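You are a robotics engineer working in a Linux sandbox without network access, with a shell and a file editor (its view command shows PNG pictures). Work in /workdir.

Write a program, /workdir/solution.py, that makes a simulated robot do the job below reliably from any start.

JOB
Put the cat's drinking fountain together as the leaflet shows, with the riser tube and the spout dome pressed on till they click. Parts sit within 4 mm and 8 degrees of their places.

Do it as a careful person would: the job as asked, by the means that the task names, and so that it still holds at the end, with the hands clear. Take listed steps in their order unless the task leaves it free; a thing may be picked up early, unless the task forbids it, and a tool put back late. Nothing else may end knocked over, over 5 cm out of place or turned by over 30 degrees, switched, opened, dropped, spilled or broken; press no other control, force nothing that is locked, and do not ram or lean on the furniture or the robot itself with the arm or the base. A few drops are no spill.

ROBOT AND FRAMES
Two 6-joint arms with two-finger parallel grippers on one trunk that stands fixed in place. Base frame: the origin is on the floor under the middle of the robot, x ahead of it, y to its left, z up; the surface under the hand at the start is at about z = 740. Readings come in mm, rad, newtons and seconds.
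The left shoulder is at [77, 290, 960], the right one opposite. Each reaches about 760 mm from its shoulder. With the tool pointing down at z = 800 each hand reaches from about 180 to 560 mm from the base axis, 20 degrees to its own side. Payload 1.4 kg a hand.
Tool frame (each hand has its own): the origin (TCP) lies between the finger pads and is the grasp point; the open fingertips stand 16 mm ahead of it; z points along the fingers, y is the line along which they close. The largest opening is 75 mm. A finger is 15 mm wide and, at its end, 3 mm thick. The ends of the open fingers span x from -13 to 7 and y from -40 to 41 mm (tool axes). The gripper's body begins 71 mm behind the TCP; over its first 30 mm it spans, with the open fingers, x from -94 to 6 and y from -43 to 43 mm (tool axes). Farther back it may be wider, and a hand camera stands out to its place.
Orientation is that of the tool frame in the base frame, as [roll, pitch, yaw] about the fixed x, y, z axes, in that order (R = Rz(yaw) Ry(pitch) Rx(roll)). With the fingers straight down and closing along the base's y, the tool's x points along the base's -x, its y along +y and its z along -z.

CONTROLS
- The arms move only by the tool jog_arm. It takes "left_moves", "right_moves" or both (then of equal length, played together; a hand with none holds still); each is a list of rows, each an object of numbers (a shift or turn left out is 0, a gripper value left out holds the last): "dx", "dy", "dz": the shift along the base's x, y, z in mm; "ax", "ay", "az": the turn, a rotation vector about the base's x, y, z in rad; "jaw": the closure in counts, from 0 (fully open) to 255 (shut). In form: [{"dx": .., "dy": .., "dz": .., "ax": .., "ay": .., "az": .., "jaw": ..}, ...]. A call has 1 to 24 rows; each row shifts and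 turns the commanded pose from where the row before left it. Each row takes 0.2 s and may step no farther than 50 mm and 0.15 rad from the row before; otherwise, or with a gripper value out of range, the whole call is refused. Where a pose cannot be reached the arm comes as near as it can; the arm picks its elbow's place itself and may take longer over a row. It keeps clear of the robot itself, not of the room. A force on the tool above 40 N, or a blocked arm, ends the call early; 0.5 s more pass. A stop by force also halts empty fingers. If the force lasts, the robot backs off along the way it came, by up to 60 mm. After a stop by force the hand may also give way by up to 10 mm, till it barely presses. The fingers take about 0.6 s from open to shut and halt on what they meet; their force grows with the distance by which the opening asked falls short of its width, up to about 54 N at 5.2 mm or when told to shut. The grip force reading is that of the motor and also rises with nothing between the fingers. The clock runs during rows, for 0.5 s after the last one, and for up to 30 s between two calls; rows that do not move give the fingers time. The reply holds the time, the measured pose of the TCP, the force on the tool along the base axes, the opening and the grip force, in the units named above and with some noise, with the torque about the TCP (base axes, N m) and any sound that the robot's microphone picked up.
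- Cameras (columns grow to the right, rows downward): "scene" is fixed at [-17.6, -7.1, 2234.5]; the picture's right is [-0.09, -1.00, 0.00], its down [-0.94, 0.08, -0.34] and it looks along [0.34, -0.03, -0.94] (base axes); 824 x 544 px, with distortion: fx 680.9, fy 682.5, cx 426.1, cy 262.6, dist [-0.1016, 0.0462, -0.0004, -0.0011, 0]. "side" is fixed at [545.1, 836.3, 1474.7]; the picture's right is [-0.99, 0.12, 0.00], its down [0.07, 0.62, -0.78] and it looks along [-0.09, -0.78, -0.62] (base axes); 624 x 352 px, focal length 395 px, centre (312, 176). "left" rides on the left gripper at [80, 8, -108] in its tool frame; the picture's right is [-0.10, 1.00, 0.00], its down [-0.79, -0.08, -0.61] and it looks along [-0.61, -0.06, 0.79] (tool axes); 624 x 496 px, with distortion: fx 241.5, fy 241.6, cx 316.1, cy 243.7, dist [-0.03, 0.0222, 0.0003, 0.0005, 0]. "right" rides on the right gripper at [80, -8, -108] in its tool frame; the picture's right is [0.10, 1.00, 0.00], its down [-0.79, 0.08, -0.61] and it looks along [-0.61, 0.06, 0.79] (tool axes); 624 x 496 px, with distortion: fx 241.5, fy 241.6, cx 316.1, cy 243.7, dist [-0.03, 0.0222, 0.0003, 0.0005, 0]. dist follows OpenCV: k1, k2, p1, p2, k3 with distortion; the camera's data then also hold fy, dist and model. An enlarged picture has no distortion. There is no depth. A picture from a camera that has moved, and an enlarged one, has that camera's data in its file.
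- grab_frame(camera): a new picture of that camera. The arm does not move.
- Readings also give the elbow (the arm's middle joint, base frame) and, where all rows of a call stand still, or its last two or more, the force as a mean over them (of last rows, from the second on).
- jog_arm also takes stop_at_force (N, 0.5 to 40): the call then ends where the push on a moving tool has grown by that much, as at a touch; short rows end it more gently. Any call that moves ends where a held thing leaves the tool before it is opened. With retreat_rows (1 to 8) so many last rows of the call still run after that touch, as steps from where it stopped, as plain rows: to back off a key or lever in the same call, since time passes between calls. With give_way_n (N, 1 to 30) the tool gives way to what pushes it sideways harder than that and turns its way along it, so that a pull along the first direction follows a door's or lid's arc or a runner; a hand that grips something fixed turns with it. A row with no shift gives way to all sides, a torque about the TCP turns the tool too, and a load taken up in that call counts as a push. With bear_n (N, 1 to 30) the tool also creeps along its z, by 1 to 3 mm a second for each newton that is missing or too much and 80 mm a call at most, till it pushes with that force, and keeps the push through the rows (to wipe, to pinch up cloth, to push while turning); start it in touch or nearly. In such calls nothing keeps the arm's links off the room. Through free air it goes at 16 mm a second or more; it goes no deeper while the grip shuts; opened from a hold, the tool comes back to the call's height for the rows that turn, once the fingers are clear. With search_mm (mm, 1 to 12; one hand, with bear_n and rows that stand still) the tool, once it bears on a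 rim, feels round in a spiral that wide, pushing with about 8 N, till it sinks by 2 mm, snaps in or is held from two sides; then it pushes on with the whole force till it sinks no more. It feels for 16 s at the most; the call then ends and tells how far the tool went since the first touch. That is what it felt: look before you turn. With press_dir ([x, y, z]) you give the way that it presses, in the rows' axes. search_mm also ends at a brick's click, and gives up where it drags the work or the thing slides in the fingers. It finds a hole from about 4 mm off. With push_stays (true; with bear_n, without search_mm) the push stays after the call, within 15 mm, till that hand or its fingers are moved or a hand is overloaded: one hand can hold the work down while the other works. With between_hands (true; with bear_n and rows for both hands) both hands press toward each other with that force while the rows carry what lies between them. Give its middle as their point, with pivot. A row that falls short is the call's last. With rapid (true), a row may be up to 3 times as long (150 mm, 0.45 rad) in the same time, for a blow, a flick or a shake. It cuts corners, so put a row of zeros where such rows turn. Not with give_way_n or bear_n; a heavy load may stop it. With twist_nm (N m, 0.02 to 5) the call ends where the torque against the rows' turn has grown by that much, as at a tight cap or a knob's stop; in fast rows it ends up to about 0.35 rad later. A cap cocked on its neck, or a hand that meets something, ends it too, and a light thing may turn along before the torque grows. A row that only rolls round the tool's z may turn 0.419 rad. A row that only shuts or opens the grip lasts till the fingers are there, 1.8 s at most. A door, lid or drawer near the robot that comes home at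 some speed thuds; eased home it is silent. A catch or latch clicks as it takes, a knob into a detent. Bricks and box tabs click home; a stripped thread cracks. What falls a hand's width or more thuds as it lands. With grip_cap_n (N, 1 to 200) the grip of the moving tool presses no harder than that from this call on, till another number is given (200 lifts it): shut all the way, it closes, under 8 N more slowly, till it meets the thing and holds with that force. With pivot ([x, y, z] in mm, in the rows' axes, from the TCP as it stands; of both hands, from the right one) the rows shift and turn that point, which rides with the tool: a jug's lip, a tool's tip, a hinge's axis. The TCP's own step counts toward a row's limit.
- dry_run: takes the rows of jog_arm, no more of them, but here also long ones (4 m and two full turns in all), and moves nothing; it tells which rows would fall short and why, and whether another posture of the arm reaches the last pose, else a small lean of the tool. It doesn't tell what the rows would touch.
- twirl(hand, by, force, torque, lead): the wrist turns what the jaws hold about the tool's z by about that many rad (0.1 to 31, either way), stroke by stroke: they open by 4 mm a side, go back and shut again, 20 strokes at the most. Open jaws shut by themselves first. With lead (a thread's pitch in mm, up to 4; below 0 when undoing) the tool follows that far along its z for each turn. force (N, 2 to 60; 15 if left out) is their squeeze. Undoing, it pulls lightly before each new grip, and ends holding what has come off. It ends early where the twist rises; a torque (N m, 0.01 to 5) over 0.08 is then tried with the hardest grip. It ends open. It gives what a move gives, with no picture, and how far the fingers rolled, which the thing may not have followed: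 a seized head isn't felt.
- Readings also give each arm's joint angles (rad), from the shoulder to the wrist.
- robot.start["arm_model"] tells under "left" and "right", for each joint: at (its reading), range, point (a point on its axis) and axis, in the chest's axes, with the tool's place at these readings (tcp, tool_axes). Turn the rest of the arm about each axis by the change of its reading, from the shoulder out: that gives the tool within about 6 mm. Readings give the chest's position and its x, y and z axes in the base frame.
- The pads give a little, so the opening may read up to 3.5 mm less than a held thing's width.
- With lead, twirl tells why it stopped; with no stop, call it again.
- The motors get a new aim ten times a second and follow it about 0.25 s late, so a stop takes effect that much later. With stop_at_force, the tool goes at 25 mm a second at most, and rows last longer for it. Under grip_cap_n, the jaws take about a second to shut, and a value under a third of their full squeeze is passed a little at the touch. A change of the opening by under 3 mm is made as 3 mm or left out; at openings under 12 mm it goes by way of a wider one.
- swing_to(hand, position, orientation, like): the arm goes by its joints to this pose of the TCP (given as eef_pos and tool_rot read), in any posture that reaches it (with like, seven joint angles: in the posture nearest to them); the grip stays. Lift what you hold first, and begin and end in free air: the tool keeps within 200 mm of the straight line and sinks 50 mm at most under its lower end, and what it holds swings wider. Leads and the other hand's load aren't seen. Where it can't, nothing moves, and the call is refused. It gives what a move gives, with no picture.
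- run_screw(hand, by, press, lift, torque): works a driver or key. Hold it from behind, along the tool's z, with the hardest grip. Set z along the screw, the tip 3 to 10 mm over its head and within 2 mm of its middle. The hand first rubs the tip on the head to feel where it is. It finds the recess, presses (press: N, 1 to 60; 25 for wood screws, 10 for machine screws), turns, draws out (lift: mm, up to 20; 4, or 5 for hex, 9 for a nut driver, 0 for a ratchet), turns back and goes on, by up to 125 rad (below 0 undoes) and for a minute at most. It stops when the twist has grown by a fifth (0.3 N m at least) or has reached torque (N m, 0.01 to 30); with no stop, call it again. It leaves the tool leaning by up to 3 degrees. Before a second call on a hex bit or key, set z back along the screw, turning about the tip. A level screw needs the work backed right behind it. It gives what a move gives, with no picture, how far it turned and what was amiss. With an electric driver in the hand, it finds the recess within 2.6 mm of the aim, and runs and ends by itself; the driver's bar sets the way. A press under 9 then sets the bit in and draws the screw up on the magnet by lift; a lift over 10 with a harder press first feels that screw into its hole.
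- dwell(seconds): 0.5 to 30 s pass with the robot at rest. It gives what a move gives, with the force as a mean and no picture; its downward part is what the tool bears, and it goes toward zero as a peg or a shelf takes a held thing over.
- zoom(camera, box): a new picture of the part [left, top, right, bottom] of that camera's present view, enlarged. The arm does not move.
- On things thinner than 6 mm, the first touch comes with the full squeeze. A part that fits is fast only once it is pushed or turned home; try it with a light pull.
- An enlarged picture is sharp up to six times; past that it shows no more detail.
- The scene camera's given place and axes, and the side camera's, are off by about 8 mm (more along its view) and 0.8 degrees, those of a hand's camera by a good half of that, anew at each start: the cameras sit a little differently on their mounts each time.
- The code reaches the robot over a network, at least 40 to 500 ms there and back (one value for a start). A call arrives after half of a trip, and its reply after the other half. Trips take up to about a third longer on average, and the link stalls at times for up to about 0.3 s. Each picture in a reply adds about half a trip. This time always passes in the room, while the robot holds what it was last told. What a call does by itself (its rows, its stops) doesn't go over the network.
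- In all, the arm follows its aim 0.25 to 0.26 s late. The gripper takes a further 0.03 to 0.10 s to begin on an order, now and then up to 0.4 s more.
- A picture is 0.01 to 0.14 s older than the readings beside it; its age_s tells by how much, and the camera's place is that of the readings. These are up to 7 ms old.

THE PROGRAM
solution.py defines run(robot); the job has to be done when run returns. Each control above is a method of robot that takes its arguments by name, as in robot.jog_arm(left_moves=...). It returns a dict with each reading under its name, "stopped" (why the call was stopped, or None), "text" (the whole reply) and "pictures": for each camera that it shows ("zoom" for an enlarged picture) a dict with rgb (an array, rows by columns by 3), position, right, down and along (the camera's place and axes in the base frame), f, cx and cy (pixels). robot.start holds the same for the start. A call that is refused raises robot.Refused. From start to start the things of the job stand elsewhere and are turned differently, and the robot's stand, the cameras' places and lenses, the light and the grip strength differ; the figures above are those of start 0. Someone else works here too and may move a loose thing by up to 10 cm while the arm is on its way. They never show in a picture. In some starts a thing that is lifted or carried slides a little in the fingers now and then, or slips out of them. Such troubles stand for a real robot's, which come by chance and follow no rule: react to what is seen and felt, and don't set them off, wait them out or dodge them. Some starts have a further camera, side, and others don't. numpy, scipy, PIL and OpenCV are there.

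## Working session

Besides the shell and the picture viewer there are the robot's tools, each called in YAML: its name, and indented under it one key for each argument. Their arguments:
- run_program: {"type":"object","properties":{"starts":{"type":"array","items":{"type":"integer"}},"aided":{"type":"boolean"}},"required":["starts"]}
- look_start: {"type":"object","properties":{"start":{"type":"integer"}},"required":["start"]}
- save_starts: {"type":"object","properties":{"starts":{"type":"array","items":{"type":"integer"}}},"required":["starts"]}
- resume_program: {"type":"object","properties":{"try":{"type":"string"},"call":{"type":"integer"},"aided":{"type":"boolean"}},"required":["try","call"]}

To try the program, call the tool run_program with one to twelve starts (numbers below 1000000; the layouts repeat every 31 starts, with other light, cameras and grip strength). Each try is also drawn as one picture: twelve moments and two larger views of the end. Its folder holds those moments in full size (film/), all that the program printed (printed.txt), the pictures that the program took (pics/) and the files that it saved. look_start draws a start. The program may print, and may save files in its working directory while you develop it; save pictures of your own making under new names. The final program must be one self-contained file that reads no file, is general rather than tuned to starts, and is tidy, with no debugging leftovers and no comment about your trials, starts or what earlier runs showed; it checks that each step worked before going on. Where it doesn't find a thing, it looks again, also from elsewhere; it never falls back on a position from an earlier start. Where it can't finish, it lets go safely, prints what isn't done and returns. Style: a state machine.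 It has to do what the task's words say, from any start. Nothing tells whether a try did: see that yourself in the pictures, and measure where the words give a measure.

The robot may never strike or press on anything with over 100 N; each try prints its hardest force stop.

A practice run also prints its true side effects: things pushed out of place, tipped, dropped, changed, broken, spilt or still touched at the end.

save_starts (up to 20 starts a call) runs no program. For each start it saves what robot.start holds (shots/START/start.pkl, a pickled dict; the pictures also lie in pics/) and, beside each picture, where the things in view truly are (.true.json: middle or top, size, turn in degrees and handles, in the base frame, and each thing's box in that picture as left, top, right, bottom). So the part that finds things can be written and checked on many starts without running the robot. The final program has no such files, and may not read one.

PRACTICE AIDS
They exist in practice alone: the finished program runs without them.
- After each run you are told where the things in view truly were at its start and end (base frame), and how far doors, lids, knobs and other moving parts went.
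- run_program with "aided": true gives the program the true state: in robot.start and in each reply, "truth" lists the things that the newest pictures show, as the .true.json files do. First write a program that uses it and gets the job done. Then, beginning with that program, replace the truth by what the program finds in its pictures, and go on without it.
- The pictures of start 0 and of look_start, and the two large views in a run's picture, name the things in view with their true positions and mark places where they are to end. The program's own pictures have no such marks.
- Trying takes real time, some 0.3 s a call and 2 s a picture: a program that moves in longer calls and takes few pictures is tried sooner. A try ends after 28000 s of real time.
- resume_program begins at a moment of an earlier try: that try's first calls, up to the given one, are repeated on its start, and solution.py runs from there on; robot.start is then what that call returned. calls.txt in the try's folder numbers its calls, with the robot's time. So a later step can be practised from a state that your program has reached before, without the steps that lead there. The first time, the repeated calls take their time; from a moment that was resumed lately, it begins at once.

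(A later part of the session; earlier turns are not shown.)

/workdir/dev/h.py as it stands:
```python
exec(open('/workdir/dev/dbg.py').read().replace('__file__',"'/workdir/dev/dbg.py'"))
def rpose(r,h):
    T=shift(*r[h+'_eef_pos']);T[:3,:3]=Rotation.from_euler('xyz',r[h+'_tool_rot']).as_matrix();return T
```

```bash
cd /workdir; ls; ls dev; wc -l dev/p*.py dev/h.py dev/dbg*.py; ls runs | tail -20
```

```text
bak
dev
joints.txt
log.txt
pics
runs
shots
solution.py
start0
__pycache__
bundle.py
bundle2.py
ck.py
dbg.py
dbg2.py
dbg3.py
drv.py
e1.py
fing.py
fing2.py
h.py
k0.py
kin.py
know.py
lay.py
mont.py
off.py
ov.py
p1_geom.py
p2_shape.py
p3_parts.py
p4_fit.py
p5_arm.py
p6_world.py
p7_plan.py
p8_find.py
p9_job.py
plot.py
sum.sh
    77 dev/p1_geom.py
   145 dev/p2_shape.py
    93 dev/p3_parts.py
   225 dev/p4_fit.py
   215 dev/p5_arm.py
   229 dev/p6_world.py
   411 dev/p7_plan.py
   229 dev/p8_find.py
   468 dev/p9_job.py
    13 dev/plot.py
     3 dev/h.py
    25 dev/dbg.py
    41 dev/dbg2.py
    99 dev/dbg3.py
  2273 total
024_start1
024_start10
024_start11
024_start13
024_start14
024_start19
024_start2
024_start3
024_start4
024_start5
024_start7
024_start8
025_start0
025_start13
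025_start15
025_start18
025_start19
025_start4
025_start6
025_start9
```

```bash
cd /workdir; cat dev/p1*.py dev/p2*.py
```

```text
import collections
import contextlib
import copy
import itertools

import cv2
import numpy as np
from scipy.spatial import ConvexHull
from scipy.spatial.transform import Rotation

# ---------------------------------------------------------------- poses (4 x 4 matrices, mm)


def turn(axis, angle):
    """The pose that turns by angle (rad) about the axis 'x', 'y' or 'z'."""
    pose = np.eye(4)
    i, j = {'x': (1, 2), 'y': (2, 0), 'z': (0, 1)}[axis]
    pose[i, i] = pose[j, j] = np.cos(angle)
    pose[j, i] = np.sin(angle)
    pose[i, j] = -np.sin(angle)
    return pose


def shift(x=0.0, y=0.0, z=0.0):
    pose = np.eye(4)
    pose[:3, 3] = x, y, z
    return pose


def flat(x, y, z, yaw):
    return shift(x, y, z) @ turn('z', yaw)


def inv(pose):
    out = np.eye(4)
    out[:3, :3] = pose[:3, :3].T
    out[:3, 3] = -pose[:3, :3].T @ pose[:3, 3]
    return out


def apply(pose, points):
    return np.asarray(points, float) @ pose[:3, :3].T + pose[:3, 3]


def nudge(pose, step):
    """Shifts a pose by step[:3] and turns it about its own origin by step[3:], in outer axes."""
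    out = pose.copy()
    out[:3, :3] = cv2.Rodrigues(np.asarray(step[3:], float))[0] @ pose[:3, :3]
    out[:3, 3] += step[:3]
    return out


def between(start, end):
    """The step that nudges start to end."""
    spin = Rotation.from_matrix(end[:3, :3] @ start[:3, :3].T).as_rotvec()
    return np.r_[end[:3, 3] - start[:3, 3], spin]


def yaw_of(pose):
    return np.arctan2(pose[1, 0] - pose[0, 1], pose[0, 0] + pose[1, 1])


def lean_of(pose):
    return np.arccos(np.clip(pose[2, 2], -1, 1))


def wrap(angle, period=2 * np.pi):
    return (angle + period / 2) % period - period / 2


def norm(vectors, axis=-1):
    return np.linalg.norm(vectors, axis=axis)


rad = np.radians
deg = np.degrees

# ---------------------------------------------------------------- shapes


def loft(rings, at=(0, 0), arc=3, caps=(True, True)):
    """Triangles through rounded rectangles (half x, half y, corner radius, z), given from the
    bottom round the outside to the top; caps says which ends are closed."""
    loops = []
    for half_x, half_y, radius, z in rings:
        loop = []
        for k, (sx, sy) in enumerate(((1, 1), (-1, 1), (-1, -1), (1, -1))):
            for a in (k + np.linspace(0, 1, arc)) * np.pi / 2:
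                loop.append((at[0] + sx * (half_x - radius) + radius * np.cos(a),
                             at[1] + sy * (half_y - radius) + radius * np.sin(a), z))
        loops.append(np.array(loop))
    if caps[0]:
        loops.insert(0, np.tile([*at, rings[0][3]], (4 * arc, 1)))
    if caps[1]:
        loops.append(np.tile([*at, rings[-1][3]], (4 * arc, 1)))
    return skin(loops)


def skin(loops):
    faces = []
    for low, high in zip(loops, loops[1:]):
        low_next, high_next = np.roll(low, -1, 0), np.roll(high, -1, 0)
        faces += [np.stack([low, low_next, high_next], 1), np.stack([low, high_next, high], 1)]
    faces = np.concatenate(faces)
    return faces[norm(np.cross(faces[:, 1] - faces[:, 0], faces[:, 2] - faces[:, 0])) > 1e-6]


def ridge(half_x, half_y, low, high, at=(0, 0)):
    return loft([(half_x, half_y, 0, low), (half_x, half_y, 0, high)], at, 1, (False, True))


def soft_block(half_x, half_y, high, radius):
    rings = []
    for a in rad([-90, -45, -0.01, 0.01, 45, 90]):
        inset = radius * (1 - np.cos(a))
        z = (high - radius if a > 0 else radius) + radius * np.sin(a)
        rings.append((half_x - inset, half_y - inset, radius - inset, z))
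    return loft(rings)


def lathe(profile, at=(0, 0), caps=(False, False), arc=7):
    return loft([(r, r, r, z) for r, z in profile], at, arc, caps)


def ring_mark(radius, z, at=(0, 0)):
    """A dark disc on a top face."""
    a = np.linspace(0, 2 * np.pi, 24, endpoint=False)
    return np.c_[at[0] + radius * np.cos(a), at[1] + radius * np.sin(a), np.full(24, z)], -1


def box_mark(half_x, half_y, z, at=(0, 0)):
    """A dark rectangle on a top face."""
    signs = np.array([(1, 1), (-1, 1), (-1, -1), (1, -1)])
    return np.c_[signs * (half_x, half_y) + at, np.full(4, z)], -1


def wall_mark(x, half_x, y, low, high, shade):
    """A light (shade 1) or dark (-1) rectangle on a wall that faces -y."""
    return np.array([(x - half_x, y, low), (x + half_x, y, low),
                     (x + half_x, y, high), (x - half_x, y, high)], float), shade


class Shape:
    """A rigid body: its triangles, and points along every line that may show as an edge.
    tint is the mix of red, green and blue in which it stands out from its background."""

    def __init__(self, solids, marks=(), tint=(0, 0, 1), step=3.0):
        self.faces = np.concatenate(solids)
        self.corners = np.unique(self.faces.reshape(-1, 3).round(2), axis=0)
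        lines = []
        for solid in solids:
            normals = np.cross(solid[:, 1] - solid[:, 0], solid[:, 2] - solid[:, 0])
            normals /= norm(normals)[:, None]
            waiting = {}
            for face, normal in zip(solid.round(4) + 0.0, normals):
                for k in range(3):
                    a, b = face[k], face[k - 2]
                    other = waiting.pop((*b, *a), None)
                    if other is None:
                        waiting[(*a, *b)] = normal
                    elif other @ normal < 0.9995 and np.cross(normal, other) @ (b - a) > 0:
                        sharp = other @ normal < 0.77 and abs(normal[2] - other[2]) > 0.3
                        lines.append((a, b, normal, other, sharp * np.sign(normal[2] - other[2])))
        for mark, shade in marks:
            normal = np.cross(mark[1] - mark[0], mark[2] - mark[1])
            normal /= norm(normal)
            lines += [(a, b, normal, normal, shade) for a, b in zip(mark, np.roll(mark, -1, 0))]
        rows = []
        for a, b, first, second, shade in lines:
            length = norm(b - a)
            count = max(1, int(round(length / step)))
            for k in range(count):
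                rows.append(np.r_[a + (b - a) * (k + 0.5) / count, (b - a) / length, first, second,
                                  shade, length / count])
        rows = np.array(rows)
        self.points, self.along, self.first, self.second = np.split(rows[:, :12], 4, 1)
        self.shade, self.length = rows[:, 12], rows[:, 13]
        self.tint = np.tile(np.float32(tint), (len(rows), 1))

    def squashed(self, scale):
        """A copy of a block that is scaled along its axes."""
        block = copy.copy(self)
        block.faces, block.corners, block.points = self.faces * scale, self.corners * scale, self.points * scale
        return block

    def joined(self, other, pose):
        """A copy with another shape fixed to it at a pose."""
        whole = copy.copy(self)
        for field, values in vars(other).items():
            if field in ('faces', 'corners', 'points'):
                values = apply(pose, values)
            elif field in ('along', 'first', 'second'):
                values = values @ pose[:3, :3].T
            setattr(whole, field, np.concatenate([getattr(self, field), values]))
        return whole

    def edges_seen(self, eye):
        """Indices of the edge points that show from eye, which of them are outline, and on which
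        side (1 left, -1 right) the body or its lighter face lies."""
        first = np.einsum('ij,ij->i', self.first, eye - self.points) > 0
        second = np.einsum('ij,ij->i', self.second, eye - self.points) > 0
        index = np.flatnonzero((first != second) | ((self.shade != 0) & first))
        index = index[~hidden(self.faces, eye, self.points[index], 0.25)]
        outline = first[index] != second[index]
        return index, outline, np.where(outline, np.where(first[index], 1, -1), self.shade[index])


def hidden(faces, eye, points, slack):
    """Which of the points lie more than slack behind one of the triangles, as seen from eye."""
    faces = faces - eye
    normals = np.cross(faces[:, 1] - faces[:, 0], faces[:, 2] - faces[:, 0])
    offsets = np.einsum('ij,ij->i', normals, faces[:, 0])
    front = offsets < 0
    faces, planes = faces[front], normals[front] / offsets[front, None]
    rays = points - eye
    rays = (rays * (1 - slack / norm(rays))[:, None]).astype(np.float32)
    hit = rays @ planes.T.astype(np.float32) > 1
    for k in range(3):
        hit &= rays @ np.cross(faces[:, k], faces[:, k - 2]).T.astype(np.float32) <= 0
    return hit.any(1)
```

```bash
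cd /workdir; cat dev/p3*.py dev/p4*.py
```

```text
# ---------------------------------------------------------------- the parts
# Each frame has its origin in the middle of the underside; +y points to the riser's side.

TABLE = 740.0
AXIS_Y = 36.0
LEAFLET_FACE = shift(0, -95.5) @ turn('x', rad(-28))
GREY, DARK, BLUE = (0, 0, 1), (-0.7, -0.3, 0), (-0.7, 0, 0.7)


def tray(half_x, half_y, radius, low, high, wall, floor, closed=True):
    return loft([(half_x, half_y, radius, low), (half_x, half_y, radius, high),
                 (half_x - wall, half_y - wall, radius - wall, high),
                 (half_x - wall, half_y - wall, radius - wall, floor)], arc=5, caps=(closed, True))


def collar(radius, low, high):
    return lathe([(radius, low), (radius, high), (8.8, high), (8.8, low)], (0, AXIS_Y))


def make_shapes():
    wall = [(2.9, 0), (1.45, 0.39), (0.39, 1.45), (0, 2.9)]
    wall += [(1.5 - 1.5 * np.cos(a), 83.5 + 1.5 * np.sin(a)) for a in np.linspace(0, np.pi, 7)] + [(3, 4)]
    tank = [loft([(85 - inset, 75 - inset, 7.8 - inset, z) for inset, z in wall], arc=5)]
    tank += [ridge(1.4, 34.7, 4, 12.2, (s * 24.2, 14.75)) for s in (-1, 1)]
    tank += [ridge(24, 1.4, 4, 12.2, (0, y)) for y in (-18.6, 7.8, 48.1)]
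    tank += [ridge(4, 2.6, 4, 53.8, (s * 79, t * 50)) for s in (-1, 1) for t in (-1, 1)]
    deck = [tray(80.5, 70.5, 5, 0, 9, 3, 3), collar(14, 3, 24)]
    deck += [ridge(37.2, 1.3, 3, 8.3, (0, -28 + s * 25.2)) for s in (-1, 1)]
    deck += [ridge(1.3, 15.1, 3, 8.3, (s * 47.2, -28)) for s in (-1, 1)]
    dome = lathe([(12.3, 0), (12.3, 16), (25, 16.01), (25, 24.8), (16, 31.5), (6, 34)], caps=(True, True), arc=9)
    board = loft([(210, 1, 0, z) for z in np.linspace(0, 300, 16)], arc=1)
    return {
        'tank': Shape(tank),
        'pump': Shape([soft_block(22, 18, 34, 1.7), lathe([(5, 34), (5, 43.6), (4, 46)], (0, 8), (False, True))],
                      [wall_mark(k * 5.05, 1.3, -18, 10, 27, 1) for k in range(-3, 4)], DARK, 2.0),
        'foam': Shape([soft_block(22, 11, 30, 1.5)], (), (0.3, 0.6, -0.7), 2.0),
        'cover': Shape([loft([(29, 38, 1.2, 0), (29, 38, 1.2, 40)])], [ring_mark(8.75, 40, (0, 21.25))],
                       (-0.7, 0.7, 0.2), 2.0),
        'riser': Shape([lathe([(5.3, 0), (8, 0), (8, 85), (5.3, 85), (5.3, 0.01)])], (), BLUE, 2.0),
        'deck': Shape(deck),
        'filter': Shape([soft_block(45, 23, 18, 1.0)],
                        [box_mark(12.5, 17.9, 18.5, (k * 28, 0)) for k in (-1, 0, 1)], GREY, 2.0),
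        'plate': Shape([tray(85, 75, 8, 6, 16, 3, 9, False), collar(16, 9, 27)],
                       [box_mark(1.5, 15, 9.2, (k * 8.75, -40)) for k in range(-4, 5)]),
        'dome': Shape([dome], [ring_mark(3.5, 34)], BLUE, 2.0),
        'stand': Shape([soft_block(65, 25, 8, 1.2), lathe([(7.6, 8), (7.6, 18)], (40, 0), (False, True))],
                       (), (-0.3, 0, 0.7)),
        'leaflet': Shape([apply(LEAFLET_FACE, board)], (), GREY, 6.0),
    }


SHAPES = make_shapes()

# The leaflet's steps, each with its part's place in the tank's frame.
PLACES = {'pump': shift(0, 28, 4), 'foam': shift(0, -5.5, 4), 'cover': shift(0, 14.75, 4),
          'riser': shift(0, AXIS_Y, 38), 'deck': shift(0, 0, 54), 'filter': shift(0, -28, 57),
          'plate': shift(0, 0, 79), 'dome': shift(0, AXIS_Y, 108)}
FIXTURES = ('stand', 'leaflet')
ROUND_PARTS = ('riser', 'dome')
# Into how many equal turns about its axis a thing looks and fits the same.
SYMMETRY = dict.fromkeys(SHAPES, 1) | {'foam': 2, 'filter': 2} | dict.fromkeys(ROUND_PARTS, 24)

# ---------------------------------------------------------------- the hand
# Cross-sections of a finger in the tool's frame: z, x from, x to, y from, y to.
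FINGER = np.array([(-62, -92, 7.7, 2.5, 24), (-54, -80, 7.7, 2.2, 22.6), (-40, -56, 7, 1.4, 17.8),
                   (-20, -37.2, 7.4, 1.1, 8.3), (0, -19.3, 5.2, 0, 5.4), (10, -11.2, 6, 0, 3.3),
                   (16, -5.6, 5, 0, 2.6)])
TIP = 16.0
WIDEST = 75.0


def finger_solids(opening, fat=0.0):
    solids = []
    for side in (1, -1):
        loops = []
        for z, x0, x1, y0, y1 in FINGER:
            x0, x1, y0, y1 = x0 - fat, x1 + fat, y0 + opening / 2 - fat, y1 + opening / 2 + fat
            loop = np.array([(x1, y0, z), (x1, y1, z), (x0, y1 - 0.1 * (y1 - y0), z), (x0, y0, z)])
            loops.append(((loop + (0, 0, fat)) * (1, side, 1))[::side])
        solids.append(skin([np.tile(loops[0].mean(0), (4, 1)), *loops, np.tile(loops[-1].mean(0), (4, 1))]))
    return solids


HAND_BODY = loft([(53, 70, 0, -100), (53, 70, 0, -57)], (-43, 0), 1)
HAND_WRIST = loft([(45, 45, 0, -250), (45, 45, 0, -100)], (-44, 0), 1)
HAND_CAMERA = loft([(55, 24, 0, -145), (55, 24, 0, -100)], (58, 0), 1)
LINK = loft([(45, 42, 0, -50), (45, 42, 0, 290)], arc=1)
TRUNK = loft([(140, 400, 0, 850), (140, 400, 0, 930)], arc=1)


def hand_faces(opening):
    return np.concatenate([*finger_solids(opening, 0.9), HAND_BODY, HAND_WRIST, HAND_CAMERA])

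# ---------------------------------------------------------------- fitting shapes to pictures

EDGE_BIAS = 0.03  # mm: the error of a shape's edges that no number of points averages out


class View:
    """A picture without distortion, and the pose of its camera."""

    def __init__(self, picture, pose=None):
        self.rgb = np.ascontiguousarray(picture['rgb'])
        self.focal = float(picture['f'])
        self.centre = np.array([picture['cx'], picture['cy']], float) - 0.5
        self.size = np.array(self.rgb.shape[1::-1])
        if picture.get('dist') is not None:
            lens = np.array([[self.focal, 0, self.centre[0]],
                             [0, picture.get('fy', self.focal), self.centre[1]], [0, 0, 1]])
            ideal = lens.copy()
            ideal[1, 1] = self.focal
            self.rgb = cv2.undistort(self.rgb, lens, np.array(picture['dist'], float), None, ideal)
        self.pose = camera_pose(picture) if pose is None else pose
        self.levels = [cv2.GaussianBlur(self.rgb.astype(np.float32), (0, 0), 0.6)]
        self.maps = {}

    @property
    def eye(self):
        return self.pose[:3, 3]

    def level(self, k):
        while len(self.levels) <= k:
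            self.levels.append(cv2.pyrDown(self.levels[-1]))
        return self.levels[k]

    def project(self, points):
        seen = apply(inv(self.pose), points)
        return seen[..., :2] / np.maximum(seen[..., 2:], 1.0) * self.focal + self.centre

    def on_level(self, pixels, z):
        """Where the rays through these pixels meet the level plane at height z."""
        pixels = np.asarray(pixels, float)
        rays = np.concatenate([(pixels - self.centre) / self.focal, np.ones_like(pixels[..., :1])], -1)
        rays = rays @ self.pose[:3, :3].T
        return self.eye + rays * (z - self.eye[2]) / np.minimum(rays[..., 2:], -1e-3)

    def contains(self, pixels, margin=3):
        return ((pixels > margin) & (pixels < self.size - 1 - margin)).all(-1)

    def sample(self, pixels, level=0):
        pixels = (pixels / 2 ** level).astype(np.float32)
        return cv2.remap(self.level(level), pixels[..., 0], pixels[..., 1], cv2.INTER_LINEAR,
                         borderMode=cv2.BORDER_REPLICATE)


def camera_pose(picture):
    pose = shift(*picture['position'])
    axes = np.array([picture['right'], picture['down'], picture['along']], float).T
    pose[:3, :3] = Rotation.from_matrix(axes).as_matrix()
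    return pose


class Edges:
    """The edge points of a shape that show in a view, with the triangles of screen in the way."""

    def __init__(self, view, shape, pose, screen=None, most=700):
        index, outline, side = shape.edges_seen(apply(inv(pose), view.eye))
        world = apply(pose, shape.points[index])
        keep = view.contains(view.project(world))
        if screen is not None:
            keep[keep] = ~hidden(screen, view.eye, world[keep], 0.6)
        self.share = shape.length[index[keep]].sum() / max(shape.length[index].sum(), 1e-6)
        keep = np.flatnonzero(keep)
        if len(keep) > most:
            keep = keep[np.linspace(0, len(keep) - 1, most).astype(int)]
        self.view, self.index, self.outline = view, index[keep], outline[keep]
        self.points = shape.points[self.index]
        self.along = shape.along[self.index] * -side[keep, None]
        self.tint = np.where(self.outline[:, None], shape.tint[self.index], np.float32(1 / 3))
        self.weight = np.minimum(shape.length[self.index] / 2.5, 1)

    def place(self, pose):
        """Pixels of the points, and the unit normals of their edges, toward the lighter side."""
        pixels = self.view.project(apply(pose, self.points))
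        ahead = self.view.project(apply(pose, self.points + 0.1 * self.along)) - pixels
        ahead /= np.maximum(norm(ahead), 1e-9)[:, None]
        return pixels, np.c_[-ahead[:, 1], ahead[:, 0]]

    def contrast(self, pixels, normals, level, reach):
        """The colour step across each edge, at offsets of -reach to reach pixels of that level."""
        across = np.arange(-reach - 1, reach + 2)[None, :, None] * normals[:, None] * 2 ** level
        along = np.c_[normals[:, 1], -normals[:, 0]][:, None] * 1.5 * 2 ** level
        line = sum(self.view.sample(pixels[:, None] + across + k * along, level) for k in (-1, 0, 1))
        change = line[:, 2:] - line[:, :-2]
        expected = np.einsum('ijk,ik->ij', change, self.tint)
        return np.maximum(expected, 0.2 * norm(change)) / (line.mean((1, 2))[:, None] + 90)

    def slopes(self, pose, normals):
        """How far each edge moves along its normal (pixels) with a nudge of the pose."""
        world = apply(pose, self.points)
        seen = apply(inv(self.view.pose), world)
        grad = np.c_[normals, -np.einsum('ij,ij->i', normals, seen[:, :2]) / seen[:, 2]]
        grad = (grad * (self.view.focal / seen[:, 2:])) @ self.view.pose[:3, :3].T
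        return np.c_[grad, np.cross(world - pose[:3, 3], grad)]

    def nearest(self, pose, level, width):
        """For each point: its edge's normal, the offset (pixels) to the picture's edges nearby,
        and how much that offset can be trusted."""
        pixels, normals = self.place(pose)
        reach = int(np.ceil(2.5 * width)) + 1
        step = self.contrast(pixels, normals, level, reach)
        before, here, after = step[:, :-2], step[:, 1:-1], step[:, 2:]
        peak = (here >= before) & (here > after)
        offset = np.arange(1 - reach, reach) + 0.5 * (before - after) / np.minimum(before + after - 2 * here, -1e-6)
        pull = peak * salience(here) * np.exp(-0.5 * (np.clip(offset, -99, 99) / width) ** 2)
        total = pull.sum(1)
        mean = (pull * offset * peak).sum(1) / np.maximum(total, 1e-9)
        return normals, mean * 2 ** level, total / (total + 0.25) * self.weight

    def match(self, pose, level=0):
        """The share of the edges that the picture shows right where they should be."""
        if len(self.index) < 8:
            return 0.0
        step = self.contrast(*self.place(pose), level, 4)
        near = step[:, 3:6].max(1)
        crest = near >= np.maximum(step[:, 2], step[:, 6])
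        return float(np.average(salience(near) * crest, weights=self.weight))


def salience(step):
    return step ** 2 / (step ** 2 + 0.1 ** 2)


class Fit:
    """A fitted pose, how well it matches, how much of the shape showed, and its information matrix."""

    def __init__(self, pose, match=0.0, share=0.0, info=np.zeros((6, 6))):
        self.pose, self.match, self.share, self.info = pose, match, share, info
        self.is_good = match >= 0.37 and share >= 0.12


def spread(mm, degrees):
    """A covariance of a pose from standard deviations, one or three for shift and for turn."""
    return np.diag(np.r_[np.broadcast_to(mm, 3), np.broadcast_to(rad(degrees), 3)] ** 2)


def refine(view, shape, pose, cov, screen=None, prior=None, coarse=2):
    """Moves pose until the shape's edges lie on the picture's, held to the prior by cov."""
    prior = pose if prior is None else prior
    scale = view.focal / norm(apply(pose, shape.corners.mean(0)) - view.eye)
    stiff = np.linalg.inv(cov)
    seen_from = None
    for level, width in [(k, 1.6) for k in range(coarse, -1, -1)] + [(0, 0.9)]:
        eye = apply(inv(pose), view.eye)
        if seen_from is None or norm(eye - seen_from) > 0.01 * norm(eye):
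            edges, seen_from = Edges(view, shape, pose, screen, 600), eye
        if len(edges.index) < 8:
            return Fit(pose)
        for _ in range(6):
            normals, offset, trust = edges.nearest(pose, level, width)
            slopes = edges.slopes(pose, normals)
            trust = trust / ((2.0 * width * 2 ** level) ** 2 + (EDGE_BIAS * scale) ** 2 * trust.sum())
            info = slopes.T @ (slopes * trust[:, None])
            step = np.linalg.solve(info + stiff, slopes.T @ (trust * offset) - stiff @ between(prior, pose))
            pose = nudge(pose, 1.3 * step)
            if np.abs(slopes @ step).max() < 0.1 * 2 ** level:
                break
    return Fit(pose, max(edges.match(pose, k) for k in range(1 + (scale > 5))), edges.share, info)


def slide(view, shape, pose, reach, screen=None, count=1):
    """The best poses (score, pose) found by sliding the shape across the picture by up to reach mm."""
    edges = Edges(view, shape, pose, screen, 250)
    if len(edges.index) < 8:
        return []
    scale = view.focal / apply(inv(view.pose) @ pose, edges.points.mean(0))[2]
    pixels, normals = edges.place(pose)
    size = np.ptp(pixels, axis=0).max()
    level = int(np.clip(np.ceil(np.log2(max(min(reach * scale / 25, size / 40), size / 150))), 0, 4))
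    span = int(np.clip(reach * scale / 2 ** level, 2, MAP_BORDER - 2))
    bins = np.round(np.arctan2(normals[:, 1], normals[:, 0]) / np.pi * 8).astype(int) % 16
    cells = np.round(pixels / 2 ** level).astype(int) + MAP_BORDER
    score = np.zeros((2 * span + 1, 2 * span + 1), np.float32)
    for (u, v), k, tint, weight in zip(cells, bins, edges.tint.tolist(), edges.weight):
        score += weight * edge_maps(view, level, tuple(tint))[k, v - span:v + span + 1, u - span:u + span + 1]
    score /= edges.weight.sum()
    crests = np.argwhere(score >= cv2.dilate(score, np.ones((5, 5))))
    crests = crests[np.argsort(-score[tuple(crests.T)])[:count]]
    moves = (crests[:, ::-1] - span) * 2 ** level / scale @ view.pose[:3, :2].T
    return [(float(score[v, u]), shift(*move) @ pose) for (v, u), move in zip(crests, moves)]


def locate(view, shape, prior, cov, screen=None):
    """The best fit of a shape that is expected at prior, give or take cov."""
    stiff = np.linalg.inv(cov)
    reach = 3 * np.sqrt(np.linalg.eigvalsh(cov[:3, :3])[-1])
    fits = [refine(view, shape, prior, cov, screen, prior, coarse) for coarse in (1, 2)]
    if reach > 4:
        found = slide(view, shape, prior, reach, screen, 3)
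        fits += [refine(view, shape, pose, cov, screen, prior) for score, pose in found
                 if score > 0.75 * found[0][0]]

    def merit(fit):
        off = between(prior, fit.pose)
        return fit.match - 0.002 * (off @ stiff @ off)

    return max(fits, key=merit)


MAP_BORDER = 80


def edge_maps(view, level, tint):
    """For sixteen directions, how clearly the picture rises in that tint at or beside each pixel."""
    if (level, tint) not in view.maps:
        image = view.level(level)
        mixed = image @ np.float32(tint)
        gx, gy = cv2.Sobel(mixed, -1, 1, 0, scale=0.25), cv2.Sobel(mixed, -1, 0, 1, scale=0.25)
        steep = np.hypot(gx, gy) + 1e-6
        clear = salience(0.7 * steep / (cv2.blur(image.mean(2), (5, 5)) + 30))
        maps = []
        for a in np.arange(16) * np.pi / 8:
            lined = np.maximum((np.float32(np.cos(a)) * gx + np.float32(np.sin(a)) * gy) / steep, 0) ** 8
            maps.append(np.pad(cv2.GaussianBlur(clear * lined, (0, 0), 0.7), MAP_BORDER))
        view.maps[level, tint] = np.array(maps)
    return view.maps[level, tint]
```

```bash
cd /workdir; cat dev/p5*.py dev/p6*.py
```

```text
# ---------------------------------------------------------------- the arms

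UPPER, FORE, FORE_BEND, WRIST = 264.0, np.hypot(60, 245), np.arctan2(60, 245), 74.0
WRIST_TO_TCP = np.array([44.0, 0.0, 166.3])
JOINT_LOW = np.array([-2.0, -1.53, FORE_BEND + 0.12, -1.53, -1.53, -2.055])
JOINT_HIGH = np.array([2.0, 2.05, 3.05, 1.53, 1.53, 2.055])
JOINT_PLAY = np.array([0.0045, 0.015, 0.0075, 0.009, 0.0105, 0.007])
JOINT_PACE = np.array([0.07, 0.07, 0.08, 0.08, 0.1, 0.12])
JOINT_STIFFNESS = np.array([70.0, 70.0, 70.0, 14.0, 14.0, 12.0]) * 1000


def forward(root, q):
    fore, hand = q[1] + q[2] - FORE_BEND, q[1] + q[2] + q[3]
    out = 20 + UPPER * np.sin(q[1]) + FORE * np.sin(fore) + WRIST * np.sin(hand)
    up = UPPER * np.cos(q[1]) + FORE * np.cos(fore) + WRIST * np.cos(hand)
    return (flat(*root, q[0]) @ shift(out, 0, up) @ turn('y', hand) @ turn('x', q[4]) @ turn('z', q[5])
            @ shift(*WRIST_TO_TCP))


def inverse(root, poses):
    """Joint angles for any array of tool poses; an arm that falls short is given as straight."""
    axes = poses[..., :3, :3]
    wrist = poses[..., :3, 3] - axes @ WRIST_TO_TCP - root
    swing = np.arctan2(wrist[..., 1], wrist[..., 0])
    c, s = np.cos(swing)[..., None], np.sin(swing)[..., None]
    ahead, aside = c * axes[..., 0, :] + s * axes[..., 1, :], c * axes[..., 1, :] - s * axes[..., 0, :]
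    hand = np.arctan2(ahead[..., 2], axes[..., 2, 2]) % (2 * np.pi)
    out = np.hypot(wrist[..., 0], wrist[..., 1]) - 20 - WRIST * np.sin(hand)
    up = wrist[..., 2] - WRIST * np.cos(hand)
    bend = np.arccos(np.clip((out ** 2 + up ** 2 - UPPER ** 2 - FORE ** 2) / (2 * UPPER * FORE), -1, 1))
    upper = np.arctan2(out, up) - np.arctan2(FORE * np.sin(bend), UPPER + FORE * np.cos(bend))
    return np.stack([swing, upper, bend + FORE_BEND, hand - upper - bend - FORE_BEND,
                     -np.arcsin(np.clip(aside[..., 2], -1, 1)), np.arctan2(aside[..., 0], aside[..., 1])], -1)


def joint_room(q):
    """How far (rad) the nearest joint is from its end; a nearly straight elbow counts as one."""
    return np.minimum(np.minimum(q - JOINT_LOW, JOINT_HIGH - q).min(-1), (q[..., 2] - FORE_BEND - 0.3) / 2)


def pointing(yaw, tilt=0.0):
    """The tool pointing down with its body toward yaw, the fingers swung that way by tilt."""
    return turn('z', yaw) @ turn('y', np.pi - tilt)


class Arm:
    """One arm. Poses given to it and by it are true ones: the readings put right by the error
    that the hand camera has shown. Commands make up for the play that friction gives each joint."""

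    def __init__(self, robot, side):
        self.robot, self.side = robot, side
        self.sign = 1 if side == 'left' else -1
        self.root = np.array(robot.start['arm_model'][side]['point'][0], float) * (1, 1, 0)
        self.root += robot.start['chest position']
        self.error = np.zeros(6)
        self.sag = np.zeros(6)
        self.travel = np.zeros(6)
        self.q, self.snapped, self.aim_is_sure = None, False, True
        self.load = (0.0, np.zeros(3))
        self.note(robot.start)
        self.aim = self.read
        self.mount = inv(self.read) @ camera_pose(robot.start['pictures'][side])

    def note(self, reply):
        read = shift(*reply[self.side + '_eef_pos'])
        read[:3, :3] = Rotation.from_euler('xyz', reply[self.side + '_tool_rot']).as_matrix()
        self.set_reading(read)
        self.opening = reply[self.side + '_opening']
        self.force = np.array(reply[self.side + '_wrist_force'])
        self.is_shut = reply[self.side + '_finger_force'] > 10
        self.reply = reply
        self.snapped |= any(sound in reply.get('text', '') for sound in ('snap', 'click'))

    def set_reading(self, read):
        q = inverse(self.root, read)
        if self.q is not None:
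            self.travel += np.abs(q - self.q)
        self.read, self.q = read, q

    def error_axes(self, swing):
        return np.kron(np.eye(2), turn('z', swing)[:3, :3])

    def true_pose(self, q):
        return nudge(forward(self.root, q), self.error_axes(q[0]) @ self.error)

    @property
    def pose(self):
        return nudge(self.read, self.error_axes(self.q[0]) @ self.error)

    def faces(self):
        """Triangles that roughly cover the arm."""
        upper = flat(*self.root, self.q[0]) @ shift(20) @ turn('y', self.q[1])
        fore = upper @ shift(0, 0, UPPER) @ turn('y', self.q[2] - FORE_BEND)
        return np.concatenate([apply(upper, LINK), apply(fore, LINK), apply(self.pose, hand_faces(self.opening))])

    def joints(self, poses):
        """The joint readings at which the tool truly stands at these poses."""
        wrist = poses[..., :3, 3] - poses[..., :3, :3] @ WRIST_TO_TCP - self.root
        swing = np.arctan2(wrist[..., 1], wrist[..., 0])
        around = Rotation.from_rotvec(swing.reshape(-1, 1) * (0, 0, 1)).as_matrix().reshape(*swing.shape, 3, 3)
        undo = cv2.Rodrigues(-self.error[3:])[0]
        read = poses.copy()
        read[..., :3, :3] = around @ undo @ np.swapaxes(around, -1, -2) @ poses[..., :3, :3]
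        read[..., :3, 3] -= around @ self.error[:3]
        return inverse(self.root, read)

    def send(self, aims, jaw=None, rest=0, **options):
        """Commands these poses, a row or more each. Returns why the arm stopped early, if it did."""
        rows, last = [], self.aim
        for aim in aims:
            step = between(last, aim)
            count = int(max(norm(step[:3]) / 48, norm(step[3:]) / 0.145)) + 1
            rows += [dict(zip(('dx', 'dy', 'dz', 'ax', 'ay', 'az'), (step / count).tolist()))] * count
            last = aim
        rows += [{'dx': 0.0}] * max(rest, not rows)
        if jaw is not None:
            rows[0] = dict(rows[0], jaw=int(round(np.clip(255 * (1 - jaw / WIDEST), 0, 255))))
        for first in range(0, len(rows), 24):
            self.note(self.robot.jog_arm(**{self.side + '_moves': rows[first:first + 24]}, **options))
            if self.reply['stopped']:
                self.aim, self.aim_is_sure = self.read, False
                return self.reply['stopped']
        self.aim = last
        return None

    def command(self, path, **options):
        """Commands these joint angles, with the lead that the sag and the load call for."""
        path = [np.clip(q + self.bias(q), JOINT_LOW - 0.004, JOINT_HIGH + 0.004) for q in path]
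        return self.send([forward(self.root, q) for q in path], **options)

    def bias(self, q):
        weight, point = self.load
        return self.sag + (self.lead_for((0, 0, weight), point, q) if weight else 0)

    def renew_aim(self):
        """After a stop the commanded pose is known only roughly: this sets it anew, in free air."""
        aim = forward(self.root, self.q + self.bias(self.q))
        try:
            self.note(self.robot.swing_to(hand=self.side, position=aim[:3, 3].tolist(),
                                          orientation=Rotation.from_matrix(aim[:3, :3]).as_euler('xyz').tolist(),
                                          like=list(self.reply[self.side + '_joint angles'])))
        except self.robot.Refused:
            return
        self.aim, self.aim_is_sure = aim, not self.reply['stopped']

    def follow(self, path, free=True, **options):
        """Moves through joint readings, one a row. In free air it learns how far the joints sag."""
        commands, last, way, before = [], self.q, np.zeros(6), self.q
        for q in path:
            moving = np.abs(q - last) > 0.002
            way = np.where(moving, np.sign(q - last), way)
            last = np.where(moving, q, last)
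            commands.append(q + way * JOINT_PLAY)
        stopped = self.command(commands, **options)
        if free and not stopped and self.aim_is_sure:
            lag = inverse(self.root, self.aim) - self.q - way * JOINT_PLAY - self.bias(self.q)
            if np.abs(lag).max() > 0.09:
                self.aim, self.aim_is_sure = self.read, False
                return 'the arm fell short'
            self.sag += 0.45 * (np.abs(self.q - before) > 0.012) * np.clip(lag, -0.02, 0.02)
        return stopped

    def line(self, target, pace, start=None):
        """Joint readings along the straight way to a true pose, gently begun and ended."""
        start = self.pose if start is None else start
        step = between(start, target)
        count = int(max(norm(step[:3]) / pace, norm(step[3:]) / (0.004 * pace)) * 1.25) + 1
        return self.joints(np.array([nudge(start, step * k) for k in eased(count)]))

    def move(self, target, pace=12.0, **options):
        return self.follow(self.line(target, pace), **options)

    def relax(self, **options):
        """Takes all push off the joints, so that the hand stays where it is."""
        return self.command([self.q], **options)

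    def slopes(self, point, q):
        """How a point (tool's frame) answers to each joint."""
        places = [apply(forward(self.root, q + step), point) for step in np.eye(7, 6) * 1e-4]
        return (np.array(places[:6]) - places[6]).T / 1e-4

    def miss(self, target, point=(0, 0, 0)):
        return between(self.pose @ shift(*point), target @ shift(*point))

    def lead_for(self, force, point, q):
        """How far the commands must lead the joints for that force (N) at a point of the tool."""
        return self.slopes(point, q).T @ force / JOINT_STIFFNESS

    def trace(self, stops, pace):
        """Goes through several poses, on a way where it may meet something."""
        lines = [self.line(stop, pace, start) for start, stop in zip([self.pose, *stops], stops)]
        return self.follow(np.concatenate(lines), free=False)

    def wriggle(self, target, radius, angle):
        """Bears down toward a pose while it circles and turns to and fro about the upright, ever wider."""
        steps = [np.array([radius * np.cos(0.8 * k), radius * np.sin(0.8 * k), 0, 0, 0, angle * np.sin(0.55 * k)])
                 * (k + 4) / 26 for k in range(23)]
        return self.follow(self.joints(np.array([nudge(target, step) for step in steps] + [target])), free=False)

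    def press(self, point):
        """Presses straight down with a point of the tool, ever harder, till something snaps or the
        command leads by as much as the robot allows."""
        for force in range(4, 33, 2):
            lead = self.lead_for((0, 0, -force), point, self.q)
            if lead[1] > 0.175 or self.command([self.q + lead], rest=2) or self.snapped:
                break
        return self.command([self.q + lead * k for k in (0.6, 0.3, 0.1)])


def eased(count):
    """Fractions of a way, one a row, that start and end slowly."""
    speed = np.minimum(np.minimum(np.arange(1, count + 1), np.arange(count, 0, -1)), 2.5)
    return np.cumsum(speed) / speed.sum()


# ---------------------------------------------------------------- what is known of the room

SIDES = ('left', 'right')
FRAMES = (*SIDES, 'left camera', 'right camera', 'scene camera', 'fingers', *SHAPES)
FIT_FLOOR = spread(0.12, 0.12)


def skew(v):
    return np.array([[0, -v[2], v[1]], [v[2], 0, -v[0]], [-v[1], v[0], 0]])


class World:
    """A Kalman filter over all poses. A frame's pose is kept in its parent's axes: a loose part's
    in the room's (parent None), a held part's in the tool's, a fitted part's in the tank's."""

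    def __init__(self, robot):
        self.robot = robot
        self.arms = {side: Arm(robot, side) for side in SIDES}
        self.slot = {name: slice(6 * k, 6 * k + 6) for k, name in enumerate(FRAMES)}
        self.cov = np.zeros((6 * len(FRAMES),) * 2)
        self.parent, self.local = dict.fromkeys(SIDES), {}
        self.shapes, self.table = dict(SHAPES), np.array([(350.0, -100), (350, 100), (500, 0)])
        self.fitted = []  # the parts that are in their places
        self.last_seen = {}  # the poses of things that have gone missing
        self.refuted = collections.defaultdict(list)  # the places where a thing only seemed to be
        self.votes = {}  # for things whose turn is in doubt: what speaks for each further right angle
        self.failures = []  # (side, tool pose) where something went wrong
        for side, arm in self.arms.items():
            self.loosen(side, spread(5, 3))
            self.put(side + ' camera', side, arm.mount, spread(4.5, 0.5))
        self.put('scene camera', None, camera_pose(robot.start['pictures']['scene']), spread(10, 0.8))

    def things(self):
        """The things whose places are known."""
        return [name for name in SHAPES if name in self.local and (self.parent[name] != 'tank' or 'tank' in self.local)]

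    def contents(self, parent):
        return [name for name in SHAPES if name in self.local and self.parent[name] == parent]

    def pose(self, name):
        if name is None:
            return np.eye(4)
        if name in self.arms:
            return self.arms[name].pose
        return self.pose(self.parent[name]) @ self.local[name]

    def put(self, name, parent, local, cov):
        self.parent[name], self.local[name] = parent, local
        self.votes.pop(name, None)
        self.cov[self.slot[name]] = self.cov[:, self.slot[name]] = 0
        self.loosen(name, cov)

    def hand_over(self, name, parent, cov):
        """Gives a thing another parent, where it is; it may move by cov as it changes over."""
        change = np.eye(len(self.cov))
        change[self.slot[name]] = np.kron(np.eye(2), self.pose(parent)[:3, :3].T) @ self.relative(name, parent)[0]
        self.cov = change @ self.cov @ change.T
        self.parent[name], self.local[name] = parent, inv(self.pose(parent)) @ self.pose(name)
        self.loosen(name, cov)

    def loosen(self, name, cov):
        self.cov[self.slot[name], self.slot[name]] += cov

    def forget(self, name):
        if name in self.things():
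            self.last_seen[name] = self.pose(name)
        self.local.pop(name, None)

    def refute(self, name):
        self.refuted[name].append(self.local.pop(name)[:2, 3])

    def whole(self, name):
        """A thing's shape with all that is in it."""
        shape = SHAPES[name]
        for part in self.contents(name):
            shape = shape.joined(SHAPES[part], self.local[part])
        return shape

    def mark_table(self):
        """Where things have stood, there is table."""
        for name in self.contents(None):
            self.table = np.concatenate([self.table, apply(self.pose(name), underside(SHAPES[name], 999))[:, :2]])

    def slopes(self, name, point):
        """How a frame moves at this point of the room with each number of the state."""
        slopes = np.zeros((6, len(self.cov)))
        while name is not None:
            axes = turn('z', self.arms[name].q[0]) if name in self.arms else self.pose(self.parent[name])
            axes, lever = axes[:3, :3], point - self.pose(name)[:3, 3]
            slopes[:, self.slot[name]] = np.block([[axes, -skew(lever) @ axes], [0 * axes, axes]])
            name = self.parent[name]
        return slopes

    def relative(self, name, other):
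        """The slopes and the covariance of a frame's pose as seen from another."""
        point = self.pose(name)[:3, 3]
        slopes = self.slopes(name, point) - self.slopes(other, point)
        return slopes, slopes @ self.cov @ slopes.T + spread(0.02, 0.01)

    def learn(self, name, camera, fit):
        """Takes in a fit that was made with this filter's pose and covariance as its prior."""
        pull = (fit.info + np.linalg.inv(self.relative(name, camera)[1])) @ between(self.pose(name), fit.pose)
        damp = np.linalg.inv(np.eye(6) + fit.info @ FIT_FLOOR)
        self.update(name, camera, damp @ fit.info, damp @ pull)

    def settle(self, name, pose, cov):
        """Takes in that a thing rests at a pose, as its parent sees it, give or take cov."""
        info = np.linalg.inv(cov)
        self.update(name, self.parent[name], info, info @ between(self.pose(name), pose))

    def update(self, name, other, info, pull):
        slopes, cov = self.relative(name, other)
        gain = self.cov @ slopes.T @ np.linalg.inv(np.eye(6) + info @ cov)
        step = gain @ pull
        self.cov -= gain @ info @ slopes @ self.cov
        self.cov = (self.cov + self.cov.T) / 2
        for side, arm in self.arms.items():
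            arm.error += step[self.slot[side]]
        for frame in self.local:
            self.local[frame] = nudge(self.local[frame], step[self.slot[frame]])

    def age(self, side):
        """An arm's error changes as it travels, and by the backlash of its joints."""
        arm = self.arms[side]
        way = norm(arm.travel * (400, 400, 300, 240, 170, 80))
        backlash = np.minimum(arm.travel[[4, 0, 1]] * (100, 300, 150), (0.4, 1.8, 0.7))
        self.loosen(side, spread(backlash + min(0.015 * way, 4), min(0.15 * backlash.max() + 0.004 * way, 1.5)))
        arm.travel = np.zeros(6)

    # ------------------------------------------------------------ pictures

    def pixels(self, source, points):
        """Where points of the room show in the plain picture of 'left', 'right' or 'scene'."""
        lens = self.robot.start['pictures'][source]
        seen = apply(inv(self.pose(source + ' camera')), points)
        rays = np.clip(seen[:, :2] / np.maximum(seen[:, 2:], 1), -1.5, 1.5)
        square = (rays ** 2).sum(1, keepdims=True)
        bend = lens.get('dist', (0, 0))
        return rays * (1 + bend[0] * square + bend[1] * square ** 2) * lens['f'] + (lens['cx'], lens['cy'])

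    def view(self, source, points, margin):
        """An enlarged picture of these points and margin mm around them."""
        lens = self.robot.start['pictures'][source]
        size = np.array(lens['rgb'].shape[1::-1])
        pixels = self.pixels(source, points)
        border = margin * lens['f'] / norm(points - self.pose(source + ' camera')[:3, 3]).min()
        low, high = np.clip(pixels.min(0) - border, 0, size), np.clip(pixels.max(0) + border, 0, size)
        half = size / 2 * max(((high - low) / size).max(), 1 / 6)
        middle = np.clip((low + high) / 2, half, size - half)
        box = np.r_[middle - half, middle + half].round().astype(int).tolist()
        picture = self.robot.zoom(camera=source, box=box)['pictures']['zoom']
        if source in self.arms:
            arm = self.arms[source]
            arm.set_reading(camera_pose(picture) @ inv(arm.mount))
            self.age(source)
        return View(picture, self.pose(source + ' camera'))

    def corners(self, names):
        return np.concatenate([apply(self.pose(name), SHAPES[name].corners) for name in names])

    def screen(self, name, points, view):
        """The triangles that may hide a thing that lies within these points."""
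        pixels = view.project(points)
        low, high = pixels.min(0) - 40, pixels.max(0) + 40
        faces = [TRUNK, *(arm.faces() for arm in self.arms.values())]
        for other in self.things():
            pixels = view.project(self.corners([other]))
            if other != name and (pixels.max(0) > low).all() and (pixels.min(0) < high).all():
                faces.append(apply(self.pose(other), self.shapes[other].faces))
        return np.concatenate(faces)

    def measure(self, name, source, view):
        """Fits a thing in a view, and learns from the fit if it is a good one. A poor fit is tried
        again as if the thing had been nudged."""
        camera = source + ' camera'
        view.pose = self.pose(camera)
        screen = self.screen(name, self.corners([name]), view)

        def attempt(spin=0.0):
            pose = self.pose(name) @ turn('z', spin)
            return locate(view, self.shapes[name], pose, self.relative(name, camera)[1], screen)

        fit = attempt()
        if name in self.votes and fit.share > 0.4:
            fit = self.vote(name, [fit] + [attempt(k * np.pi / 2) for k in range(1, len(self.votes[name]))])
        if fit.match < 0.58 and fit.share > 0.2 and name not in self.fitted:
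            before = self.cov.copy()
            self.loosen(name, spread(7, 7) if self.parent[name] else standing_doubt(name, self.pose(name), 10, 8))
            other = attempt()
            if other.match > max(fit.match + 0.1, 0.45):
                fit = other
            else:
                self.cov = before
        if fit.is_good:
            self.learn(name, camera, fit)
        return fit

    def vote(self, name, fits):
        """Turns a thing by as many right angles as its fits so far speak for, and gives that fit."""
        votes = self.votes[name] + fits[0].share * np.array([fit.match for fit in fits])
        best = votes.argmax()
        self.local[name] = self.local[name] @ turn('z', best * np.pi / 2)
        self.votes[name] = np.roll(votes, -best)
        if votes[best] - np.sort(votes)[-2] > 0.2:
            del self.votes[name]
        return fits[best]

    def look(self, source, names, framed, margin=5.0):
        """Takes a picture of the framed things, and fits the named ones. Gives the fits by name."""
        if source in self.arms:
            self.age(source)
        doubt = max(np.trace(self.relative(name, source + ' camera')[1][:3, :3]) for name in framed)
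        view = self.view(source, self.corners(framed), margin + 2 * np.sqrt(doubt))
        return {name: self.measure(name, source, view) for name in names
                if name in framed or view.contains(view.project(self.corners([name]))).any()}

    def calibrate(self, side):
        """Finds how the hand's camera sits, from where the fingers show. Gives the match."""
        arm, camera = self.arms[side], side + ' camera'
        shape = Shape(finger_solids(arm.opening), (), (-0.6, -0.3, -0.1), 2.0)
        shape.shade[:] = 0
        view = self.view(side, apply(arm.pose, shape.corners[shape.corners[:, 2] > -45]), 12)
        self.put('fingers', side, np.eye(4), spread(0.05, 0.05))
        fit = locate(view, shape, arm.pose, self.relative('fingers', camera)[1], apply(arm.pose, HAND_BODY))
        if fit.match > 0.35:
            self.learn('fingers', camera, fit)
        return fit.match
```

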